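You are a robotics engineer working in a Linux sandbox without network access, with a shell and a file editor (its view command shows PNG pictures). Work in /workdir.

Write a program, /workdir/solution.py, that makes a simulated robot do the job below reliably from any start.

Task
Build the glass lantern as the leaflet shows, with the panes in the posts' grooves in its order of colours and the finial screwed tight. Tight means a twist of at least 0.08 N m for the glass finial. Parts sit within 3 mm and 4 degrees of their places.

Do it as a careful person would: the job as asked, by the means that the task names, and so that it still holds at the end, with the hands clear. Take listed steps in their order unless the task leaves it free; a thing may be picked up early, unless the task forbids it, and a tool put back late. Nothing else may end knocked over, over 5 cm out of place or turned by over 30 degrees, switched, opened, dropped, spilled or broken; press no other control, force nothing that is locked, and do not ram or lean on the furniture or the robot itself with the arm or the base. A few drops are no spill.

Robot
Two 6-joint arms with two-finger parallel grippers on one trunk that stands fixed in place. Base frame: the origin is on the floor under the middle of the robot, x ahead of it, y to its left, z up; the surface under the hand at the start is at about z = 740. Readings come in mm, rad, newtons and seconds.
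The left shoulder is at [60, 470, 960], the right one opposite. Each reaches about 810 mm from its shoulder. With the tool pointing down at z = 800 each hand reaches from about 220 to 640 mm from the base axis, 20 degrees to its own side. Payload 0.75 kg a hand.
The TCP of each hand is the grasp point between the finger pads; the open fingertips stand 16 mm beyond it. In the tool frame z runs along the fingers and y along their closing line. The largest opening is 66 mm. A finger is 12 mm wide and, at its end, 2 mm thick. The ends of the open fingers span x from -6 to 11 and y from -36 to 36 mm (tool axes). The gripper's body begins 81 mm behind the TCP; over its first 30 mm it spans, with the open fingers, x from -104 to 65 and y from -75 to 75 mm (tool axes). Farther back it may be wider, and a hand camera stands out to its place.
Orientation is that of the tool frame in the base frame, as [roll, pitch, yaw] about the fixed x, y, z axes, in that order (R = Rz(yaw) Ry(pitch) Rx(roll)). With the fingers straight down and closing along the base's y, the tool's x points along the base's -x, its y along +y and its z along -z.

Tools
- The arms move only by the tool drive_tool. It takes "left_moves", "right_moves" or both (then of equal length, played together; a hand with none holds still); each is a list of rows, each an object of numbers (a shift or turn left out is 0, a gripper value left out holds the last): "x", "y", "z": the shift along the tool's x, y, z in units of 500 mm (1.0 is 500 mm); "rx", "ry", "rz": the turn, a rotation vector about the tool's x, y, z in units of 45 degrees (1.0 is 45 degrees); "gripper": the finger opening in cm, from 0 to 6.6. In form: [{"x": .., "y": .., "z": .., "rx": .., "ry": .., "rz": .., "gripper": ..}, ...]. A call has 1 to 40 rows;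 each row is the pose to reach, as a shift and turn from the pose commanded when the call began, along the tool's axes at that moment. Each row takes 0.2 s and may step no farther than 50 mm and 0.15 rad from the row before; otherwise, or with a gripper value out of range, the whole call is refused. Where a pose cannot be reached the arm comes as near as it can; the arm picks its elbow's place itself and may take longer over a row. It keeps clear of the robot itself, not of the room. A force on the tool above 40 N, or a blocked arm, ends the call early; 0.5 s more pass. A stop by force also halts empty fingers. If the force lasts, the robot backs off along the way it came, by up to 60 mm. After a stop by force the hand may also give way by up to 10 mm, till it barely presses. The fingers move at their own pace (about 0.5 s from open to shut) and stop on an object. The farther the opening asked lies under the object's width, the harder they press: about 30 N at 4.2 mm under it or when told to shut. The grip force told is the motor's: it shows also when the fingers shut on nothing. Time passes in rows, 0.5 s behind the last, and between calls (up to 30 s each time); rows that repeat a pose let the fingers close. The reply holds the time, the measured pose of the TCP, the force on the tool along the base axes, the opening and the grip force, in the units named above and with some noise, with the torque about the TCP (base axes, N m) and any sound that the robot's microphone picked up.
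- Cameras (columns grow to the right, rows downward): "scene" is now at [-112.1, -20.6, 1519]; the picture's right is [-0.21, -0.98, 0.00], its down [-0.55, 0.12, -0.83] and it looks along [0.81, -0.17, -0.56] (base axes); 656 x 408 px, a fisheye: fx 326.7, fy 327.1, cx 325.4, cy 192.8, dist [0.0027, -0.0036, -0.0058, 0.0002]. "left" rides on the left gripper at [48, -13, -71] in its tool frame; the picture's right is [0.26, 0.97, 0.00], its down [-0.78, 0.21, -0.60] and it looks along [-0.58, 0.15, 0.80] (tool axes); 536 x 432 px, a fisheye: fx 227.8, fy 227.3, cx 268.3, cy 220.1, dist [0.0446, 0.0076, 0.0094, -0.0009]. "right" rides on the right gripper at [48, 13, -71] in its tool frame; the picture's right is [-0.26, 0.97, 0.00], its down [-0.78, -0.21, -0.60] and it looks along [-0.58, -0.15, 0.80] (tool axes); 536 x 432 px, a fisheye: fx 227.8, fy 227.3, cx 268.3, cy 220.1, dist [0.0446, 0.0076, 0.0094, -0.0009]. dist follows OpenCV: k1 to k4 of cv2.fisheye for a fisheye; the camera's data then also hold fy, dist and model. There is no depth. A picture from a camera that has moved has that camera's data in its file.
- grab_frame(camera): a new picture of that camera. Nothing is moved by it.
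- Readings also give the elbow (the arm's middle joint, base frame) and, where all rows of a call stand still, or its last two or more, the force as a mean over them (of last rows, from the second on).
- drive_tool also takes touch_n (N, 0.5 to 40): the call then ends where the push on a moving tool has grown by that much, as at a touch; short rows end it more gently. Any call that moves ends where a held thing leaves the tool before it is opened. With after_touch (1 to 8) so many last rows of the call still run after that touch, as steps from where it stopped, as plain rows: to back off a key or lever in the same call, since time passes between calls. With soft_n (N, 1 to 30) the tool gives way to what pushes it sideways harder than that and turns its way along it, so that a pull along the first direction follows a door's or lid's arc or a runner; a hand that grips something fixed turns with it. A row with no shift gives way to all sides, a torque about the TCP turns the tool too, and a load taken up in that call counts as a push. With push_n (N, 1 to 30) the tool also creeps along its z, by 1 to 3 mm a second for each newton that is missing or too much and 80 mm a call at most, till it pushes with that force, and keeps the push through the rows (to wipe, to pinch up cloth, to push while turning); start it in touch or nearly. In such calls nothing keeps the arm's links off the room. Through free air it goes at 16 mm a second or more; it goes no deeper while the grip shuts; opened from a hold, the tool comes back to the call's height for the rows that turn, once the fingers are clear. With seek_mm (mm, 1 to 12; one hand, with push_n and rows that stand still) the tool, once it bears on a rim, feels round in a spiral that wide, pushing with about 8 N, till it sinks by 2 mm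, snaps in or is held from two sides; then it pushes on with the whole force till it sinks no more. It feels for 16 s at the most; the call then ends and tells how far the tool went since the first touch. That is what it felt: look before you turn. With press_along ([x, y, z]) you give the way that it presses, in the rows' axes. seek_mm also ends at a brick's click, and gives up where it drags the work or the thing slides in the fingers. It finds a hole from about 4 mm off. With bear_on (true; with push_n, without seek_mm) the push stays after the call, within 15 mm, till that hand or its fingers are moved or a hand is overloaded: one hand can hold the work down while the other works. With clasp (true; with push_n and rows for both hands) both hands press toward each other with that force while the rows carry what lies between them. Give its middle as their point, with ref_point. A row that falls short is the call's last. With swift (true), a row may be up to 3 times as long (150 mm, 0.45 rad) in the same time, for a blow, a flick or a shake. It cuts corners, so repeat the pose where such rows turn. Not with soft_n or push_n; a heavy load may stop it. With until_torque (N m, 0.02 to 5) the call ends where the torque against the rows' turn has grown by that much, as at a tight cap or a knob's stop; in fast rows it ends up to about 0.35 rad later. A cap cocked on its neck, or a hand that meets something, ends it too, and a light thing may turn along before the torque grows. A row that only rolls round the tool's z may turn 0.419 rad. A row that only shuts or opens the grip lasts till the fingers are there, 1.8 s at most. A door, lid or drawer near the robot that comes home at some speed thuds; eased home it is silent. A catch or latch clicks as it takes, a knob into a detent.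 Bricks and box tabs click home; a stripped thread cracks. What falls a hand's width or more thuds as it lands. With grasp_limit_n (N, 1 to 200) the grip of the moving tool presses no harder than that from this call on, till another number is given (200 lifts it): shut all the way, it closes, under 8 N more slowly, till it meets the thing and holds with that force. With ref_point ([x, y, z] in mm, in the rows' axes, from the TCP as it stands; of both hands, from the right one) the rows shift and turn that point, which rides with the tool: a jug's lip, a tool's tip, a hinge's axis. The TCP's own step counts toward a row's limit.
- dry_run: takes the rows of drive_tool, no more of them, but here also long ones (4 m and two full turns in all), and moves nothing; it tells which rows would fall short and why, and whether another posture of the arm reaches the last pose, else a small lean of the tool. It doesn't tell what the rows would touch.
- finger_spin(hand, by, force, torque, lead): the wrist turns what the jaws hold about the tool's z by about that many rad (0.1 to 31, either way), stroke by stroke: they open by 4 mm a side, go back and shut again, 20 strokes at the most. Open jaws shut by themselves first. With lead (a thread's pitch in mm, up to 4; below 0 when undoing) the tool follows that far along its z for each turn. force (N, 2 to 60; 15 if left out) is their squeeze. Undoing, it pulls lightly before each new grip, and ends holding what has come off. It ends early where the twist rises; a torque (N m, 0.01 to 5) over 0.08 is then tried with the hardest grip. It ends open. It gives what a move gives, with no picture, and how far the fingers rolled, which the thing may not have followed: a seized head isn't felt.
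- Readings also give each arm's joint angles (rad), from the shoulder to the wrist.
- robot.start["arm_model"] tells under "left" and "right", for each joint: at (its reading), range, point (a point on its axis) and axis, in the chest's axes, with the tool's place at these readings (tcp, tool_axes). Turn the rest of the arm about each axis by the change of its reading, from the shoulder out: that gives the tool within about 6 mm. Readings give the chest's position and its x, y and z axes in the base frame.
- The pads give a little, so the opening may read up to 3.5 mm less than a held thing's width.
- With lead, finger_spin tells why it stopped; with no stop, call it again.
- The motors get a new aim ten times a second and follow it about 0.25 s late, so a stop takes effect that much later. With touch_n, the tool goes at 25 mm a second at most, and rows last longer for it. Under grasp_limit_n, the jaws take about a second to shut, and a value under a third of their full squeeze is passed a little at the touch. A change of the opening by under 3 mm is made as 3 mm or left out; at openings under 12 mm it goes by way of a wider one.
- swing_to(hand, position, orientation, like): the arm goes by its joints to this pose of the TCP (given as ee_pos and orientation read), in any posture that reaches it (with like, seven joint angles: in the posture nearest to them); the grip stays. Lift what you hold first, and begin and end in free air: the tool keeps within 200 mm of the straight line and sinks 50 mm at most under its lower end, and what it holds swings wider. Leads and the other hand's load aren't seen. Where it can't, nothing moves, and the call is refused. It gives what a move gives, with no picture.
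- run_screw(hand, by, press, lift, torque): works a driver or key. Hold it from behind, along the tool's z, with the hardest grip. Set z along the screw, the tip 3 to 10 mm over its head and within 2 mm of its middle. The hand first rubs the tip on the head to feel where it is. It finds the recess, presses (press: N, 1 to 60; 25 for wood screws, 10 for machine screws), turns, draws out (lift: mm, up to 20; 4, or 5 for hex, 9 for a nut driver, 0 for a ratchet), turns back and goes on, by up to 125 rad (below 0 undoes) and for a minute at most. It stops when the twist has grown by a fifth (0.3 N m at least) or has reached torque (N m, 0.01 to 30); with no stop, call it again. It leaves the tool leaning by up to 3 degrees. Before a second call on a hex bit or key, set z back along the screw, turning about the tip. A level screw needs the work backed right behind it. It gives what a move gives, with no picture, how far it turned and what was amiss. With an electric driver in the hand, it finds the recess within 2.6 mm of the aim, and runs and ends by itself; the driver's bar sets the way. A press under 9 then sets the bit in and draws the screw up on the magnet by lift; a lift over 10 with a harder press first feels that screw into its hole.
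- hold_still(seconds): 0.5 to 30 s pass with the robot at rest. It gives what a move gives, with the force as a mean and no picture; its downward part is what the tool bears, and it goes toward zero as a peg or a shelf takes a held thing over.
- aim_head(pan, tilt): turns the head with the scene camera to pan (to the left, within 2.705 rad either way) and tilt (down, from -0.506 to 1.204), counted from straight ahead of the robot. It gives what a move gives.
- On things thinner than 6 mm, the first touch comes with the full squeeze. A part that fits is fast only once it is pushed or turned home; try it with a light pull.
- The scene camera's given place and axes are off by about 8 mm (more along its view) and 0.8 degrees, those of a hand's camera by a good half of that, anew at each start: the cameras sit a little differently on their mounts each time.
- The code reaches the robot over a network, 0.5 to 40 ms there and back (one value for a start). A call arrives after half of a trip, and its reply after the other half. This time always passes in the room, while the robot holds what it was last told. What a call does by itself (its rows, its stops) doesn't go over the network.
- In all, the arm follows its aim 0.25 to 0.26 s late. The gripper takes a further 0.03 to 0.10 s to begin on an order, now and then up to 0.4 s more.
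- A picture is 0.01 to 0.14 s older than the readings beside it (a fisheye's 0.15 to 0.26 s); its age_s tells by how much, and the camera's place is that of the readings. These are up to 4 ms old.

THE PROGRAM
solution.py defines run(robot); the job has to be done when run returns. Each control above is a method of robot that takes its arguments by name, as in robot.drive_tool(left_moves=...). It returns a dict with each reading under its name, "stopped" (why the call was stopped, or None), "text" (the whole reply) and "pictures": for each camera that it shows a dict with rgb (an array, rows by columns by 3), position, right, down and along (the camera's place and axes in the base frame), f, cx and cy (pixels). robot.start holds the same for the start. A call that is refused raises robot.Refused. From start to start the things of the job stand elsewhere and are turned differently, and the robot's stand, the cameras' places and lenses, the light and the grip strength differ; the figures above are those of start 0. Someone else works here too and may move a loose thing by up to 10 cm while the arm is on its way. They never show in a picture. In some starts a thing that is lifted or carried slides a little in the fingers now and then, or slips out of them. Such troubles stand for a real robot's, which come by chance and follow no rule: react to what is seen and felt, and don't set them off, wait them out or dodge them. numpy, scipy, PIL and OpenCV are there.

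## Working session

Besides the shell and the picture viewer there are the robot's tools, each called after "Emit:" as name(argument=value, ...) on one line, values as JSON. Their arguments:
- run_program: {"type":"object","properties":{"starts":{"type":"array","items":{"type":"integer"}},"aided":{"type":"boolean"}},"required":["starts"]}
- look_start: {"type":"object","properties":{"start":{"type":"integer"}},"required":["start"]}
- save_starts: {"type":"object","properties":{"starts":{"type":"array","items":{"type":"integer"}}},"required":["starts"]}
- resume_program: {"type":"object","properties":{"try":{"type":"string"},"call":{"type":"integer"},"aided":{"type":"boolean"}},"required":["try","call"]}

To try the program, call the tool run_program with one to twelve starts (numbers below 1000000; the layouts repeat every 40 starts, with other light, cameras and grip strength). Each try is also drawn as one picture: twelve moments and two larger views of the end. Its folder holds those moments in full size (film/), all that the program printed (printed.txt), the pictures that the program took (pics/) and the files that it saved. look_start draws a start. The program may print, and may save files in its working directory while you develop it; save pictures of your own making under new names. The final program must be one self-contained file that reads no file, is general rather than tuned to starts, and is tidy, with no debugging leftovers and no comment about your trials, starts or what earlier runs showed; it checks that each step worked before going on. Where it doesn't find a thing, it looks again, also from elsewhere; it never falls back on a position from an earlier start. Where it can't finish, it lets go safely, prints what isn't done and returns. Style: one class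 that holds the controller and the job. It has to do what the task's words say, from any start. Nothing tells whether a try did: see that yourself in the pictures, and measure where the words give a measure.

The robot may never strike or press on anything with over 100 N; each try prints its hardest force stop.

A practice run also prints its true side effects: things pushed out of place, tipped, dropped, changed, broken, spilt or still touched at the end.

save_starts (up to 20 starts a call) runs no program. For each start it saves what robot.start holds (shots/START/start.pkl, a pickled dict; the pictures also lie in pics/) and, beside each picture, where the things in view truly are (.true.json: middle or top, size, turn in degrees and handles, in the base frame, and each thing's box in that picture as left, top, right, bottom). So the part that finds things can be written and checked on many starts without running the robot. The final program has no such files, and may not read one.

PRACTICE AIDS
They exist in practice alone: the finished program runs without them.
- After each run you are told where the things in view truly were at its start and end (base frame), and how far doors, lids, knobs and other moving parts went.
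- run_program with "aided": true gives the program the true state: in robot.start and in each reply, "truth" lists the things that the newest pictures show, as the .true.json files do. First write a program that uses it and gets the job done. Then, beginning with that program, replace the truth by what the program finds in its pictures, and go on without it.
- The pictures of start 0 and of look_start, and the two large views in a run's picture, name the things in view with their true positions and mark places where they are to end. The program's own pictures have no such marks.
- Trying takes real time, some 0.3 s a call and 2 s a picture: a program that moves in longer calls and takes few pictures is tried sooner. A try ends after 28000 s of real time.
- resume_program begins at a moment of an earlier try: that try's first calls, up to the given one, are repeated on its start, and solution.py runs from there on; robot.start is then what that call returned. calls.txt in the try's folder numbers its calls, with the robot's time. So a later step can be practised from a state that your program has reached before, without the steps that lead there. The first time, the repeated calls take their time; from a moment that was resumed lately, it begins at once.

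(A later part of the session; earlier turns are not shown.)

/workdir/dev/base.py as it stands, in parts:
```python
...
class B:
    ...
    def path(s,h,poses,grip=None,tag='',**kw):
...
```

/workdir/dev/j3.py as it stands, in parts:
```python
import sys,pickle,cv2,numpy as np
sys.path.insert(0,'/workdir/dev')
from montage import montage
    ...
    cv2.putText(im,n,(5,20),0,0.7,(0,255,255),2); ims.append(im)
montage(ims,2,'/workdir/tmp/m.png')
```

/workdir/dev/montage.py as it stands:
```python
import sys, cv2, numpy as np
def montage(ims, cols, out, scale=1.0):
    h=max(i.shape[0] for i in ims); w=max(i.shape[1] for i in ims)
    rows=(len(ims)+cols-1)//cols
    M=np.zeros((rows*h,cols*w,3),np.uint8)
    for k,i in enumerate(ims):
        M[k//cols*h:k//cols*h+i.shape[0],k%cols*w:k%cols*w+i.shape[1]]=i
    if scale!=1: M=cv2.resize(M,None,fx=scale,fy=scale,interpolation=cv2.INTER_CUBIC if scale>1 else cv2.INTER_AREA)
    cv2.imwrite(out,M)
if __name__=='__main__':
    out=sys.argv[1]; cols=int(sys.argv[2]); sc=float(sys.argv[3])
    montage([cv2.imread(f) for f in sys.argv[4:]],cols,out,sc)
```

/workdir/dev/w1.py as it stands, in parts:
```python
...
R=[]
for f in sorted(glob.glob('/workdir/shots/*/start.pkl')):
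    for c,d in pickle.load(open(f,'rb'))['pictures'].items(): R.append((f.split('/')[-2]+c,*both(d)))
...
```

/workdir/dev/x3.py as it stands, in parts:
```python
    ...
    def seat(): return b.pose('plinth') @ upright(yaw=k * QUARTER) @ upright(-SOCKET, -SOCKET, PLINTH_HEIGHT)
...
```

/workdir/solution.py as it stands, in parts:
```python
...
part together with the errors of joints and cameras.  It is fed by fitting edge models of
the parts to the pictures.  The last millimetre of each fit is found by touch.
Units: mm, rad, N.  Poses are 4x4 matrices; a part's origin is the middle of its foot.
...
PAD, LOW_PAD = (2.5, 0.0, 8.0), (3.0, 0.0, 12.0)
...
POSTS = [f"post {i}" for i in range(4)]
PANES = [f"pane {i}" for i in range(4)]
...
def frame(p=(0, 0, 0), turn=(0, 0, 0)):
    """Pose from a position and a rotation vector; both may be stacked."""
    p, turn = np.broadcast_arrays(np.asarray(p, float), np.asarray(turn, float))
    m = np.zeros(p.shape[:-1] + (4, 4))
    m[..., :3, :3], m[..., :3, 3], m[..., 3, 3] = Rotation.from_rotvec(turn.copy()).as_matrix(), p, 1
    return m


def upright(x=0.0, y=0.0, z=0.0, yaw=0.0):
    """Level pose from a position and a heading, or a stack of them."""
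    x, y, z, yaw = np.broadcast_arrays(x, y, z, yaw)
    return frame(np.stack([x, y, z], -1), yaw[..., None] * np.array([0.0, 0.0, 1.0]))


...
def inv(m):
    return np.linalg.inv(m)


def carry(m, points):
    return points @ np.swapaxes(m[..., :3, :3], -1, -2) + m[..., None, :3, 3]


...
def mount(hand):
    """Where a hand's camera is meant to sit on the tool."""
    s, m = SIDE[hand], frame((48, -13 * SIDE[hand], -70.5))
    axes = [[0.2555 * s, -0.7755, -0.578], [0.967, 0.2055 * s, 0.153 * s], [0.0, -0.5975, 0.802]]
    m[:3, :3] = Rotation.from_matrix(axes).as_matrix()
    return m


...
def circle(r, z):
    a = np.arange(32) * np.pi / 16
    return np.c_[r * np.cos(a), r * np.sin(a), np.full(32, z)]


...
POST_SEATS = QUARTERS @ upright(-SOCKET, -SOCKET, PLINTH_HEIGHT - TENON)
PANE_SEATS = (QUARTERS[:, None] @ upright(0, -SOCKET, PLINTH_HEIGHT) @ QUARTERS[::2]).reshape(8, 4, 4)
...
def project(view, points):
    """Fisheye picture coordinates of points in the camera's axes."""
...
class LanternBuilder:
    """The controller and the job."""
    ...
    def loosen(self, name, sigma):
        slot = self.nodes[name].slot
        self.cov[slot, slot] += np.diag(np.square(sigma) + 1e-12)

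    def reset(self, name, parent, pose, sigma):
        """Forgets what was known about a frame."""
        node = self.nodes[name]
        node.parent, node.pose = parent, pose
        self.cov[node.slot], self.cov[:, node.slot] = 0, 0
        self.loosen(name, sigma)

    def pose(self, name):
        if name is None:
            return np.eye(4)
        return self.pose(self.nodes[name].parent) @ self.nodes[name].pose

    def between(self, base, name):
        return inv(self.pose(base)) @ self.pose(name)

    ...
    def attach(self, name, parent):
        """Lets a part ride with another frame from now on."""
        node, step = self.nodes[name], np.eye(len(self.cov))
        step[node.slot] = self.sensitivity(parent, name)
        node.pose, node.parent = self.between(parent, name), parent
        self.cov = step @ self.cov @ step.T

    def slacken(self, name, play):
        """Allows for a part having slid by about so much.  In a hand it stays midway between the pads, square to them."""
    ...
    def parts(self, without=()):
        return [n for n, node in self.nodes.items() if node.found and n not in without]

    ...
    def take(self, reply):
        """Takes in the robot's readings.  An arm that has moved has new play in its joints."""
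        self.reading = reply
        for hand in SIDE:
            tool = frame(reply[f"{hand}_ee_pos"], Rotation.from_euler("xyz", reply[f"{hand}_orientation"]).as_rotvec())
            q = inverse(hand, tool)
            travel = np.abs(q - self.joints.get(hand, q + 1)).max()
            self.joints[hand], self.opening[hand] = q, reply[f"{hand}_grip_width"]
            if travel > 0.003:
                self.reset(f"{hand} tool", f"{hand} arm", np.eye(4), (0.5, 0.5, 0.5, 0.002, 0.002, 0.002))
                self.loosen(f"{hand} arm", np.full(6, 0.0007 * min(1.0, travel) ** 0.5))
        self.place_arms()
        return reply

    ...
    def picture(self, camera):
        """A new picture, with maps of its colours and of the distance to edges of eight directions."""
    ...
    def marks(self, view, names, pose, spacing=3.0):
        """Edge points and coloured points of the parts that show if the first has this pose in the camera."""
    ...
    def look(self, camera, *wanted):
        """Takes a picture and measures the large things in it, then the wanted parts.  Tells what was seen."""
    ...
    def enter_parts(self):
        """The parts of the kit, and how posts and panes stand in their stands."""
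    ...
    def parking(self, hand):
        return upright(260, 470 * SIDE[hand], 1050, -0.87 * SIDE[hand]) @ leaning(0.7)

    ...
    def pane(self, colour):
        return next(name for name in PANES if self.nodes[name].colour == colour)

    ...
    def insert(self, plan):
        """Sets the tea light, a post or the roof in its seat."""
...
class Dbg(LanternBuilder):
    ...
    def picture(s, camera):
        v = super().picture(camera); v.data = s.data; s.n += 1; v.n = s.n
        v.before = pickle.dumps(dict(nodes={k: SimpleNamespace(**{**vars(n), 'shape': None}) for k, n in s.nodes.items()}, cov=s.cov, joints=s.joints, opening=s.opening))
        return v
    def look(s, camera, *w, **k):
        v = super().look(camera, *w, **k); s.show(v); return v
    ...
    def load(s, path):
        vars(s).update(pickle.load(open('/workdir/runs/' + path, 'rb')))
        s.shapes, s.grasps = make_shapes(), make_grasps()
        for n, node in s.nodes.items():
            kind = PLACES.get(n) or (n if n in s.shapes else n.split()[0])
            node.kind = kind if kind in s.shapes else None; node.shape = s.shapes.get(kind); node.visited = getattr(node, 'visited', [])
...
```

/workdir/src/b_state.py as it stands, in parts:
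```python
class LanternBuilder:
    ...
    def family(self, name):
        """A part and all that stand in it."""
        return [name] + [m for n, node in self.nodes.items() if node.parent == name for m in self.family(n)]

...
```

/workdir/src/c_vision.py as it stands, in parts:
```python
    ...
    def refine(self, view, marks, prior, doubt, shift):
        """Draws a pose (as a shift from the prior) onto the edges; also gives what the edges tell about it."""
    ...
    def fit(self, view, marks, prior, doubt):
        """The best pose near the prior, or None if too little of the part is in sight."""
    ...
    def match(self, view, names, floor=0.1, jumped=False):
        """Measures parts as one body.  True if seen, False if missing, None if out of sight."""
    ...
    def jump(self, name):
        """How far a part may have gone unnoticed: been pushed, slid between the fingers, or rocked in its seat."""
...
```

Emit:
run_program(starts=[476,1498])

```text
start 476: the program ran to its end; ended at 756 s after 445 calls; force stops 0; side effects: none; picture: runs/042_start476/film.png
truly, at the start (base frame, mm): lantern plinth middle [322.0, 35.0, 755.0], turned -87.0 degrees; grooved corner post middle [522.0, 373.0, 812.0], turned -78.0 degrees; grooved corner post middle [533.0, 319.0, 812.0], turned -78.0 degrees; grooved corner post middle [544.0, 265.0, 812.0], turned 12.0 degrees; grooved corner post middle [555.0, 212.0, 812.0], turned -168.0 degrees; teal lantern pane middle [415.0, -128.0, 802.0], turned -50.0 degrees; yellow lantern pane middle [353.0, -179.0, 802.0], turned -50.0 degrees; red lantern pane middle [484.0, -216.0, 802.0], turned -50.0 degrees; blue lantern pane middle [425.0, -265.0, 802.0], turned -50.0 degrees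; battery tea light middle [447.0, 30.0, 759.0], turned 127.0 degrees; lantern roof middle [348.0, 218.0, 765.0], turned 6.0 degrees; glass finial middle [269.0, -79.0, 754.0], turned -98.0 degrees; pane stand middle [419.0, -198.0, 753.0], turned -50.0 degrees; post stand middle [538.0, 292.0, 751.0], turned -78.0 degrees
truly, at the end (base frame, mm): lantern plinth middle [322.0, -8.0, 755.0], turned -79.0 degrees; grooved corner post middle [272.0, 26.0, 814.0], turned -80.0 degrees; grooved corner post middle [288.0, -59.0, 814.0], turned 9.0 degrees; grooved corner post middle [373.0, -43.0, 814.0], turned 99.0 degrees; teal lantern pane middle [331.0, -51.0, 820.0], turned 10.0 degrees; blue lantern pane middle [281.0, -16.0, 820.0], turned -80.0 degrees; lantern roof middle [322.0, -8.0, 896.0], turned 9.0 degrees; glass finial middle [322.0, -8.0, 929.0], turned 140.0 degrees; pane stand middle [399.0, -212.0, 753.0], turned -53.0 degrees; post stand middle [536.0, 293.0, 751.0], turned -79.0 degrees
The lantern is built.

start 1498: the program ran to its end; ended at 793 s after 442 calls; force stops 0; side effects: none; picture: runs/042_start1498/film.png
truly, at the start (base frame, mm): lantern plinth middle [484.0, 50.0, 755.0], turned -92.0 degrees; grooved corner post middle [529.0, 334.0, 812.0], turned -109.0 degrees; grooved corner post middle [511.0, 282.0, 812.0], turned -109.0 degrees; grooved corner post middle [493.0, 229.0, 812.0], turned -19.0 degrees; grooved corner post middle [476.0, 177.0, 812.0], turned 161.0 degrees; teal lantern pane middle [685.0, -182.0, 802.0], turned -96.0 degrees; yellow lantern pane middle [605.0, -173.0, 802.0], turned -96.0 degrees; red lantern pane middle [669.0, -293.0, 802.0], turned -96.0 degrees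; blue lantern pane middle [593.0, -285.0, 802.0], turned -96.0 degrees; battery tea light middle [434.0, -290.0, 759.0], turned 55.0 degrees; lantern roof middle [638.0, 48.0, 765.0], turned 82.0 degrees; glass finial middle [379.0, -29.0, 754.0], turned -109.0 degrees; post stand middle [502.0, 256.0, 751.0], turned -109.0 degrees; pane stand middle [637.0, -233.0, 753.0], turned -96.0 degrees
truly, at the end (base frame, mm): lantern plinth middle [409.0, -77.0, 755.0], turned -89.0 degrees; grooved corner post middle [365.0, -35.0, 814.0], turned -90.0 degrees; grooved corner post middle [453.0, -119.0, 814.0], turned 90.0 degrees; grooved corner post middle [367.0, -121.0, 814.0], turned 0.0 degrees; red lantern pane middle [366.0, -77.0, 820.0], turned -90.0 degrees; blue lantern pane middle [409.0, -120.0, 820.0], turned -180.0 degrees; lantern roof middle [409.0, -77.0, 896.0], turned 90.0 degrees; glass finial middle [409.0, -77.0, 929.0], turned 119.0 degrees; post stand middle [501.0, 256.0, 751.0], turned -109.0 degrees
The lantern is built.
```

```bash
cd /workdir; cp tmp/final_041.py solution.py; cat > dev/j5.py <<'E'
import sys,json,glob,pickle,numpy as np,cv2
sys.path.insert(0,'/workdir'); sys.path.insert(0,'/workdir/dev')
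from solution import *
from montage import montage
np.set_printoptions(precision=1,suppress=True,linewidth=200)
run='/workdir/runs/041_start476/pics/'
def load(n,cam):
    d=json.load(open(f'{run}{n:03d}_{cam}.json')); d['rgb']=cv2.imread(f'{run}{n:03d}_{cam}.png')[...,::-1]; return d
class R:
    start=pickle.load(open(sorted(glob.glob('/workdir/shots/*/start.pkl'))[0],'rb')); Refused=Exception
    def grab_frame(s,camera): return {'pictures':{camera:s.d}}
r=R(); b=LanternBuilder(r); b.enter_parts(); rd=dict(r.start)
def put(h,t): rd[h+'_ee_pos']=t[:3,3]; rd[h+'_orientation']=Rotation.from_matrix(t[:3,:3]).as_euler('xyz')
put('left',b.parking('left'))
def at(n,w):
    d=r.d=load(n,'right'); m=np.eye(4); m[:3,:3]=Rotation.from_matrix(np.c_[d['right'],d['down'],d['along']]).as_matrix(); m[:3,3]=d['position']
    put('right',m@inv(mount('right'))); rd['right_grip_width']=w; b.take(rd)
def place(n,x,y,a):
    b.reset(n,None,upright(x,y,740,np.radians(a)),(1,1,.2,.001,.001,.01)); b.nodes[n].found=True
first=sorted(glob.glob(run+'*right.png'))[1]; at(int(first.split('/')[-1][:3]),66); b.picture('right')
place('plinth',315,27,-78); place('pane stand',418,-199,-50); place('post stand',536,293,-79); place('roof',348,218,6)
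for n,s in zip(POSTS,POST_SEATS): b.reset(n,'plinth',s,(.5,.5,.2,.008,.008,.02)); b.nodes[n].found=True
def near(poses,p): return poses[np.linalg.norm((poses)[:,:2,3]-p,axis=1).argmin()]
seats=b.pose('plinth')@PANE_SEATS; slots={n:b.pose(n) for n in PANES}
def slot(p): return min(PANES,key=lambda n:np.linalg.norm(slots[n][:2,3]-p))
for c,p,q in (('teal',(415,-128),None),('yellow',(353,-179),None),('red',(484,-216),(273,18)),('blue',(425,-265),(325,-16))):
    n=slot(p); b.nodes[n].colour=c; b.nodes[n].found=True
    if q: b.reset(n,'plinth',inv(b.pose('plinth'))@near(seats,q),(.7,.7,.3,.015,.015,.02))
Y=b.pane('yellow'); seat=inv(b.pose('plinth'))@near(seats,(306,69)); ims=[]
def show(v,n):
    im=cv2.resize(np.uint8(255*(r.d['rgb'][:260,60:380,::-1]/255.)**0.7),None,fx=1.6,fy=1.6,interpolation=cv2.INTER_CUBIC)
    for k in b.parts():
        P=b.between('right',k)
        for p in (project(v,carry(P,b.marks(v,[k],P).points))-(60,0)+.5)*1.6: cv2.circle(im,(int(p[0]),int(p[1])),1,(0,0,255) if k==Y else (0,255,0),-1)
    cv2.putText(im,str(n),(5,400),0,.7,(0,255,255),2); ims.append(im)
for n in (288,290,292,294): at(n,24); v=b.look('right',Y); print(n,v.seen)
b.attach(Y,'right tool'); b.slacken(Y,1.0)
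for n in (298,300,302,304,306,308,311,313):
    at(n,3.5); b.slacken(Y,1.5 if n==298 else (0.5,0.3,0.5,.25,.8,.25))
    for p in POSTS: b.loosen(p,(.2,.2,0,.015,.015,.015))
    v=b.look('right',Y,*POSTS); m=b.between('plinth',Y); 
    c=carry(inv(seat)@m,np.array([(-38.5,0,0),(38.5,0,0.)]))-(0,0,115)
    tops=[(inv(seat)@b.nodes[p].pose@upright(z=129))[:2,3] for p in POSTS if abs((inv(seat)@b.nodes[p].pose)[1,3])<43]
    print(n,'corners',c.ravel(),'tops',np.ravel(tops),'pad',carry(inv(b.nodes[Y].pose),np.array([PAD]))[0],''.join(str(s)[0] for s in v.seen.values()))
    if n in (302,306,308,311): show(v,n)
print(seat[:3,0]@b.pose('plinth')[:3,:3].T)
montage(ims,2,'/workdir/tmp/m.png')
E
python dev/j5.py
```

```text
288 {'plinth': None, 'roof': None, 'pane stand': np.True_, 'post stand': None, 'pane 2': np.True_}
290 {'plinth': None, 'roof': None, 'pane stand': np.True_, 'post stand': None, 'pane 2': np.True_}
292 {'plinth': None, 'roof': None, 'pane stand': np.True_, 'post stand': None, 'pane 2': np.True_}
294 {'plinth': None, 'roof': None, 'pane stand': np.True_, 'post stand': None, 'pane 2': np.True_}
298 corners [  27.6  228.4 -108.2   -9.5  295.9 -108.3] tops [ 43.  -0. -43.  -0.] pad [  7.4   0.3 102.2] NNTNTNNNN
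300 corners [ 38.3  -1.4  20.9 -38.7  -0.5  22.1] tops [ 43.   -0.  -45.9   0.9] pad [  7.6  -0.1 102.8] NTTTTNNTT
302 corners [ 24.    1.    9.6 -51.6   2.   23.8] tops [ 43.   -0.  -45.8   1. ] pad [  7.1  -0.  102.9] NTTTTNNTT
304 corners [ 23.3   0.5  -4.7 -52.2   2.1  10.3] tops [ 43.   -0.  -45.7   0.8] pad [  6.9   0.  102.9] NTTTTNNTT
306 corners [ 41.    0.5  -6.5 -34.9   1.9   5.9] tops [ 43.   -0.  -45.6   0.8] pad [  6.9   0.  102.7] NTTTTNNTT
308 corners [ 39.9  -3.8  -9.9 -37.   -1.3 -10.1] tops [ 43.   -0.  -41.7  -0.9] pad [  7.2  -0.1 102.9] TTTTTNTTT
311 corners [ 36.6  -4.5  -9.9 -40.4  -2.6  -9.4] tops [ 43.   -0.  -41.1  -1.1] pad [  7.4  -0.1 103. ] TTTTTNNTT
313 corners [ 45.3  -4.5 -57.2 -31.6  -7.4 -56. ] tops [ 39.3  -1.8 -41.1   2.1] pad [  7.4  -0.  103. ] FTTTFTNTT
[-1.  -0.1  0. ]
```

View /workdir/tmp/m.png

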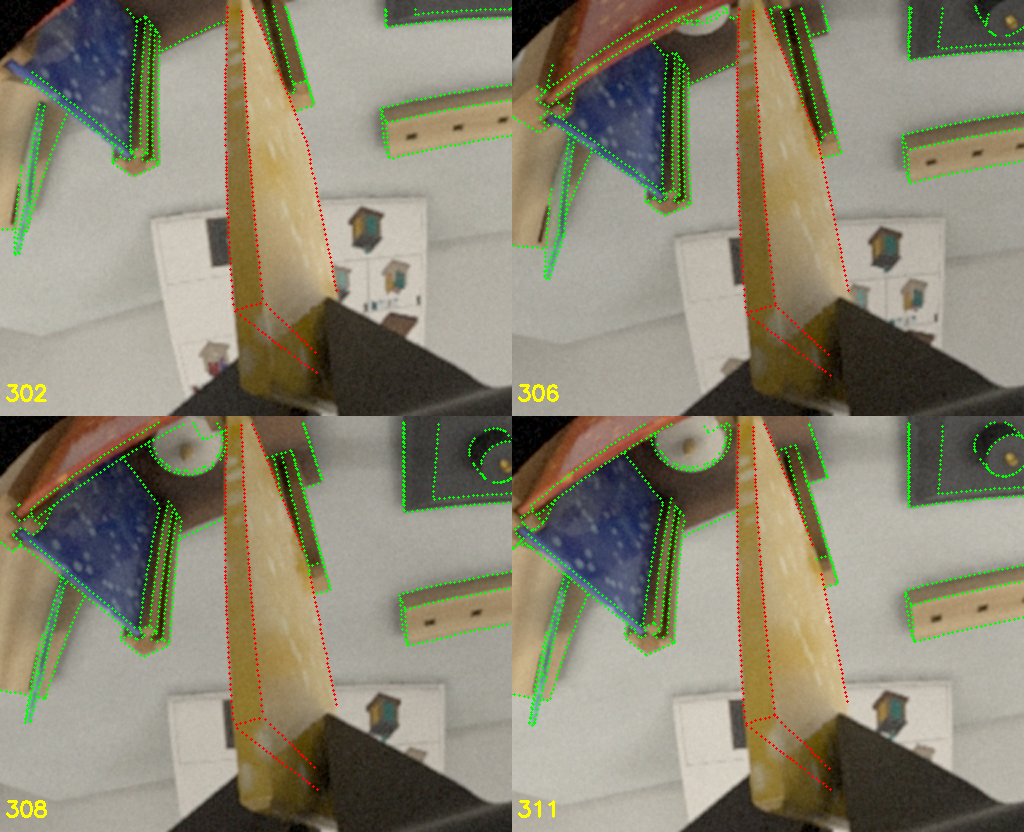

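```bash
cd /workdir; python - <<'E'
t=open('dev/j5.py').read()
t=t[:t.index("for n in (288")]+'''
for n in (288,290,292,294): at(n,24); v=b.look('right',Y); print(n,carry(inv(b.between('right tool',Y)),np.array([PAD]))[0], b.nodes[Y].pose[:3,3])
show(v,294)
b.attach(Y,'right tool'); b.slacken(Y,1.0); at(298,3.5); b.slacken(Y,1.5)
v=b.picture('right'); b.match(v,b.family('pane stand'),1.0); show(v,298)
prior,doubt=b.between('right',Y),b.doubt('right',Y); print(np.sqrt(np.diag(doubt))*(1,1,1,100,100,100))
marks=b.marks(v,[Y],prior); np.set_printoptions(precision=2)
for d in (doubt,doubt+b.jump(Y)):
    f=b.fit(v,marks,prior,d); print(f.shift,f.quality,f.colour,f.surprise,f.score)
for z in range(-10,9,2):
    p=prior@upright(z=z); m=b.marks(v,[Y],p); sh,told,q=b.refine(v,m,p,doubt,np.zeros(6)); sh2,_,q2=b.refine(v,marks,p,doubt,np.zeros(6)); print(z,sh[[0,2]],round(q,2),len(m.points),'| fixed marks',sh2[[0,2]],round(q2,2))
b.match(v,[Y]); show(v,298)
montage(ims,3,'/workdir/tmp/m.png')
'''
open('dev/j6.py','w').write(t)
E
python dev/j6.py
```

```text
288 [-22.   -3.7 173.8] [-55.1 -39.    6. ]
290 [  9.1   0.6 124.6] [-54.2 -39.2   5.9]
292 [ 9.   0.8 97.1] [-54.  -39.4   5.9]
294 [ 8.9 -0.6 93.4] [-53.6 -39.5   5.9]
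[1.9 1.4 1.8 1.5 2.2 0.9]
[-1.25  0.49 -0.94  0.01  0.03 -0.01] 0.7621486375887079 0.5900506429849854 4.177092476878924 0.9224554605766878
[  1.43  -0.6  -11.61  -0.     0.    -0.  ] 0.7505586163487231 0.8183866167933047 5.107368441445302 0.9756451276209334
-10 [ 1.11 -0.44] 0.75 231 | fixed marks [ 1.04 -0.5 ] 0.75
-8 [ 0.65 -0.4 ] 0.76 238 | fixed marks [ 0.74 -0.58] 0.77
-6 [ 0.15 -0.54] 0.73 243 | fixed marks [ 0.12 -0.49] 0.76
-4 [-0.25 -1.15] 0.77 246 | fixed marks [-0.23 -1.13] 0.76
-2 [-0.78 -0.88] 0.77 252 | fixed marks [-0.73 -0.89] 0.77
0 [-1.24 -1.  ] 0.76 259 | fixed marks [-1.24 -1.  ] 0.76
2 [-1.49 -1.12] 0.75 265 | fixed marks [-1.49 -1.1 ] 0.74
4 [ 1.08 -0.17] 0.76 270 | fixed marks [ 1.04 -0.22] 0.74
6 [ 0.55 -0.36] 0.74 277 | fixed marks [ 0.44 -0.34] 0.72
8 [-0.1  -0.41] 0.71 286 | fixed marks [-0.19 -0.53] 0.71
```

View /workdir/tmp/m.png

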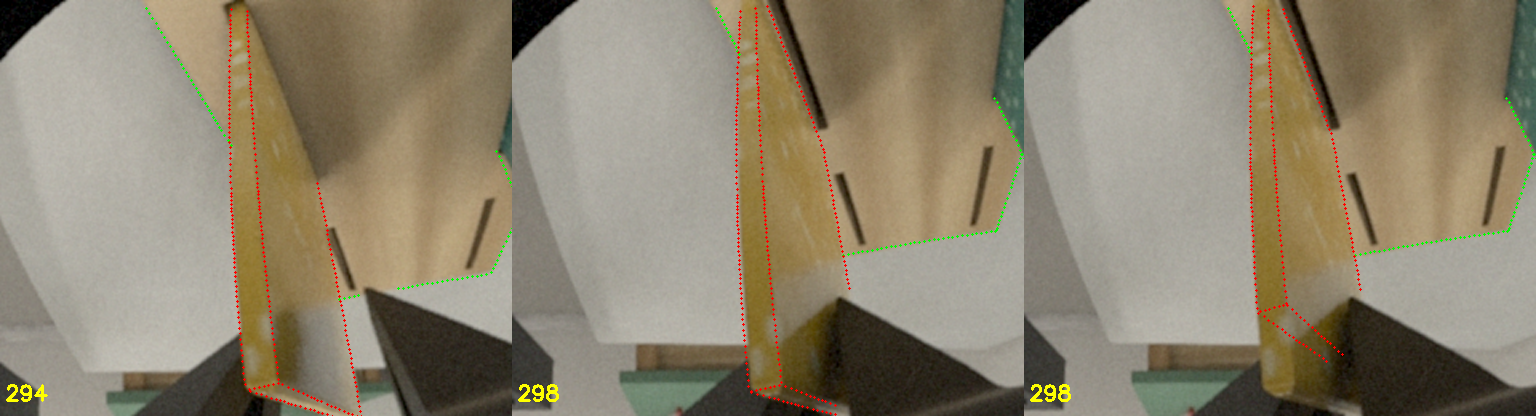

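```bash
cd /workdir; ls; ls dev src; wc -l src/*; cat dev/mk.sh dev/res.sh dev/lg.sh dev/e4.py dev/final.py
```

```text
__pycache__
dev
pics
runs
shots
solution.py
src
start0
tmp
dev:
a1.py
a2.py
a3.py
a4.py
a5.py
a6.py
a7.py
a8.py
a9.py
b1.py
b2.py
b3.py
b4.py
b5.py
ba.py
base.py
dbg.py
dk.py
e1.py
e10.py
e11.py
e12.py
e2.py
e3.py
e4.py
e5.py
e6.py
e7.py
e8.py
e9.py
ed.py
f1.py
f10.py
f11.py
f12.py
f13.py
f2.py
f3.py
f4.py
f5.py
f6.py
f7.py
f8.py
f9.py
final.py
fing.py
fronts.json
g1.py
g2.py
g3.py
h1.py
j1.py
j2.py
j3.py
j4.py
j5.py
j6.py
k1.py
lay.py
layouts.json
lg.sh
mk.sh
mock.py
montage.py
o1.py
o2.py
o3.py
o4.py
off.py
p1.py
p2.py
p3.py
p3s.sh
p4.py
p5.py
p6.py
p7.py
plot.py
q1.py
q2.py
q3.py
q4.py
res.sh
rv.py
s1.py
s2.py
s3.py
sf.py
sh.py
shm.py
st.py
t1.py
tab.py
tr.py
v1.py
vis.py
w1.py
x1.py
x10.py
x11.py
x12.py
x13.py
x14.py
x15.py
x16.py
x2.py
x3.py
x4.py
x5.py
x6.py
x7.py
x8.py
x9.py
xc.py
z1.py

src:
a_head.py
b_state.py
c_vision.py
d_move.py
e_plan.py
f_find.py
g_handle.py
h_job.py
  397 src/a_head.py
  159 src/b_state.py
  321 src/c_vision.py
  168 src/d_move.py
  295 src/e_plan.py
  138 src/f_find.py
  330 src/g_handle.py
   59 src/h_job.py
 1867 total
#!/bin/bash
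cd /workdir; cat src/[a-z]_*.py dev/dbg.py $1 > solution.py; python -m py_compile solution.py && wc -l solution.py
#!/bin/bash
# res.sh RUN CALL xN.py
cd /workdir; dev/mk.sh "dev/xc.py dev/$3"; echo "RESUME='$1/state$2.pkl'" >> solution.py
#!/bin/bash
grep -v " look " /workdir/runs/$1/dbg.txt | grep -v "'touch_n': 12} None" | sed 's/array//g; s/np.True_/T/g; s/np.False_/F/g; s/True/T/g; s/NOTE //; s/  */ /g; s/\[ /[/g' | cut -c1-${2:-170}
from ed import *
A,B,C,D,E,F,G,H='a_head b_state c_vision d_move e_plan f_find g_handle h_job'.split()
def S(f,a,b):
    p=f'/workdir/src/{f}.py'; t=open(p).read(); assert t.count(a)==1,(f,a,t.count(a)); open(p,'w').write(t.replace(a,b))
def BT(f,a,z,b):
    p=f'/workdir/src/{f}.py'; t=open(p).read(); assert t.count(a)==1,(f,a); i=t.index(a); j=t.index(z,i+1) if z else len(t); open(p,'w').write(t[:i]+b+t[j:])
if __name__=='__main__':
  S(A,'''# The leaflet: colours''','''# How a part may come to rest after a fall: the height of what it is on, and its tilt.
RESTS = {"finial": ((0, 1.15), (0, np.pi)), "tea light": ((PLINTH_HEIGHT, 0), (0, QUARTER)), "roof": ((135, 0),),
         "post": ((8, 0), (8, 0.4), (0, 1.3), (0, QUARTER), (0, 1.8)), "pane": ((6, 0), (PLINTH_HEIGHT, 0))}
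# The leaflet: colours''')
  S(A,'"flame": ((-0.35','"amber": ((-0.35')
  S(A,'"flame": grid(','"amber": grid(')
  S(A,'''                           half=np.abs(cloud[:, :2]).max(0))
''','''                           half=np.ptp(cloud, axis=0) / 2, middle=upright(z=cloud[:, 2].max() / 2))


def resting(model, floor, tilt):
    """A part's pose with this tilt, over a point of the table, with its lowest point this high."""
    tilted = frame(turn=(0, tilt, 0)) @ inv(model.middle)
    return upright(z=TABLE + floor - carry(tilted, model.cloud)[:, 2].min()) @ tilted
''')
  BT(A,'    knob = solid(circle(9, 9)','    return {"plinth": plinth','''    knob = solid(circle(9, 9), circle(14, 12.7), circle(14, 22), circle(10, 26), circle(4, 28))
    finial = shape([rim(circle(8.9, 0)), rim(circle(14, 22))], [knob, solid(circle(8.9, 0), circle(8.9, 9))],
                   {"teal": np.r_[circle(9, 20)[::4], [(0, 0, 23)]], "amber": circle(6, 2)[::6]}, [knob], 0)

''')
  S(A,'''    tilts = np.array([0, 0.15, 0.3, 0.45, 0.6, 0.68, 0.75, 0.83, 0.9])
''','''    tilts, turns = np.array([0, 0.15, 0.3, 0.45, 0.6, 0.68, 0.75, 0.83, 0.9]), np.arange(0.45, 2.7, 0.075)
''')
  S(A,'''            "screwing": grasps''','''            "fallen post": grasps(POST_LENGTH - 21, 18, 4, turns, 0, pad=(3, 0, 12)),
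            "fallen tea light": grasps(11, 38, 24, turns, 0, pad=(3, 0, 12)),
            "fallen finial": grasps(17, 28, 24, turns, 0, pad=(3, 0, 12)),
            "screwing": grasps''')
  S(A,'''def worth(ease''','''def is_poised(tools):
    """Which tool poses come from above, with the fingers closing level and the gripper's body off the table."""
    return (tools[..., 2, 2] < 0) & (np.abs(tools[..., 2, :2] + (0.07, 0)) < (0.74, 0.3)).all(-1)


def worth(ease''')
  S(A,'''def hidden(eye''','''def exposed(eye, points, solids):
    """The points in a body that none of its other solids hides."""
    for body in solids:
        within = (points @ body.faces[:, :3].T + body.faces[:, 3]).max(1) < 0.3
        points = points[within | ~hidden(eye, points, [body], -0.3)]
    return points


def hidden(eye''')
  S(B,'self.doubtful, self.seated, self.held, self.last_view = set(), set(), None, None','self.doubtful, self.seated, self.held, self.last_view = {}, set(), None, None')
  S(B,'''slot=slot, offset=None, colour=None,
                                           shape=self.shapes.get(kind), grasps=self.grasps.get(kind), found=False, visited=[])''','''slot=slot, offset=None, colour=None,
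                                           kind=kind, shape=self.shapes.get(kind), found=False, visited=[])''')
  S(B,'''    def parts(self, without=()):''','''    def is_fallen(self, name):
        return self.pose(name)[2, 2] < 0.85

    def parts(self, without=()):''')
  S(C,'paint = {colour: np.concatenate(p) for colour, p in paint.items()}\n','paint = {colour: exposed(eye, np.concatenate(p), own) for colour, p in paint.items()}\n')
  BT(C,'    def jump(self, name):','    def look(self','''    def drift(self, name, shift, turn):
        """The doubt about a part that may have been pushed this far.  Off its foot on the table it may also rock."""
        pose, model = self.pose(name), self.nodes[name].shape
        rock = 0.06 * (pose[2, 3] > TABLE + 3)
        sigma = (shift, shift, 40 * rock, rock, rock, max(turn * bool(model.period), 2 * rock))
        spread = adjoint(inv(pose) @ upright(*(pose @ model.middle)[:3, 3])) * sigma
        return spread @ spread.T

    def jump(self, name):
        """How far a part may have gone unnoticed: been pushed, slid between the fingers, or rocked in its seat."""
        node = self.nodes[name]
        if node.parent is None:
            return self.drift(name, 6, 0.06)
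        if node.parent in TOOLS:
            spread = adjoint(inv(node.pose) @ frame(PAD)) * (3, 0.3, 7, 0.01, 0.08, 0.01)
        else:
            spread = np.diag((1, 1, 2, 0.04, 0.04, 0.04))
        return spread @ spread.T

''')
  BT(C,'    def search(self, name, views):','    def report_search','''    def search(self, name, views, floor=0, tilt=0, near=None):
        """Likely poses of a part that rests this high with this tilt, by several pictures at once."""
        node, names = self.nodes[name], self.family(name)
        rest, back, paint, edges = resting(node.shape, floor, tilt), inv(self.pose(name)), {}, []
        for n in names:
            member, m = self.nodes[n], back @ self.pose(n)
            edges.append(carry(m, member.shape.edges))
            for colour, points in member.shape.paint.items():
                shown = exposed(1000 * rest[2, :3], points, member.shape.solids)
                paint.setdefault(member.colour or colour, []).append(carry(m, shown))
        edges = np.concatenate(edges)
        points, runs = along(edges, np.linalg.norm(edges[:, 1] - edges[:, 0], axis=1), 150 if node.shape.period else 24)
        marks = SimpleNamespace(points=points, runs=runs, paint={c: np.concatenate(p) for c, p in paint.items()})
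        total = sum(len(p) for p in marks.paint.values())
        masks = [self.sight(view, names, TABLE + floor + 18) for view in views]

        def lying(guesses):
            return frame(guesses * (1, 1, 0), guesses * (0, 0, 1)) @ rest

        def rate(guesses, slack):
            poses = lying(guesses)
            rated = [self.rate(v, marks, inv(v.pose) @ poses, slack, m) for v, m in zip(views, masks)]
            return sum(s * n for s, n in rated) / (sum(n for _, n in rated) + 0.3 * total)

        step, turn = (10, 0.2) if node.shape.period else (4, 0.6)
        period = 2 * np.pi if 0 < tilt < np.pi else node.shape.period or turn
        guesses = grid(np.arange(180, 760, step), np.arange(-520, 580, step),
                       heading(self.pose(name)) + np.arange(-period / 2, period / 2, turn))
        if near is not None:
            guesses = guesses[np.linalg.norm(guesses[:, :2] - near, axis=1) < 240]
        scores = np.concatenate([rate(part, None) for part in np.array_split(guesses, 1 + len(guesses) // 4000)])
        guesses, finds = guesses[np.argsort(-scores)], []
        for _ in range(1 if name in LARGE else 4 if near is None else 2):
            finds.append(self.anneal(rate, guesses[:800], np.diag([step, step, 0.75 * turn]), 4.0)[0][0])
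            guesses = guesses[np.linalg.norm(guesses[:, :2] - finds[-1][:2], axis=1) > 35]
        finds = lying(np.array(finds))
        if name in POSTS:
            finds = np.r_[finds, finds @ frame((0, 0, POST_LENGTH), (0, np.pi, 0))] if tilt == QUARTER else finds
            finds = (finds[:, None] @ QUARTERS).reshape(-1, 4, 4)
        return list(finds)

    def sight(self, view, names, height):
        """Where in a picture neither the robot nor other parts hide what is at this height."""
        covered = np.uint8(~view.open)
        for body in self.solids(self.parts(names)) + view.robot:
            corners = carry(inv(view.pose), np.maximum(body.corners, (-np.inf, -np.inf, height)))
            pairs = corners[:, None] + np.linspace(0, 1, 4)[:, None, None, None] * (corners - corners[:, None])
            ahead = pairs[pairs[..., 2] > 5]
            if len(ahead) and body.corners[:, 2].max() > height - 10:
                cv2.fillConvexPoly(covered, cv2.convexHull(np.int32(project(view, ahead))), 1)
        return cv2.dilate(covered, np.ones((3, 3), np.uint8)) == 0

    def likeness(self, name, views, pose):
        """How well edges and colours show the part in this pose, from 0 to 2, over the pictures that have it in sight."""
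        marks = []
        with self.imagine(name, inv(self.pose(self.nodes[name].parent)) @ pose):
            doubt = self.drift(name, 4, 0.02) + np.diag(np.square((0.1, 0.1, 1, 0.004, 0.004, 0.004)))
            for view in views:
                prior = inv(view.pose) @ pose
                shown = self.marks(view, self.family(name), prior)
                if shown.share > 0.4 and (fit := self.fit(view, shown, prior, doubt)):
                    marks.append(fit.quality + fit.colour)
        return sum(marks) / (len(marks) + 0.05)

''')
  S(C,'body.corners[:, 2].max() > height - 10','body.corners[:, 2].max() > height')
"""Makes the final solution.py from src, without the hooks."""
import glob, re, sys
text = "".join(open(f).read() for f in sorted(glob.glob("/workdir/src/[a-z]_*.py")))
text = re.sub(r"    def (report\w*|note)\(self, \*a\):\n        pass\n\n?", "", text)
text = re.sub(r"(?m)^ +self\.(report\w*|note)\(.*\)\n", "", text)
text = text.replace("view = self.look(hand, name, *posts)", "self.look(hand, name, *posts)")
text = text.replace("""        offset = self.between("roof", "finial")[:3, 3] - (0, 0, FINIAL_HOME)
        return offset
""", """        return self.between("roof", "finial")[:3, 3] - (0, 0, FINIAL_HOME)
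""")
text = text.rstrip() + "\n\n\ndef run(robot):\n    LanternBuilder(robot).build()\n"
assert "note(" not in text and "report" not in text
open(sys.argv[1] if len(sys.argv) > 1 else "/workdir/solution.py", "w").write(text)
print(len(text.splitlines()), "lines; longest", max(map(len, text.splitlines())))
```

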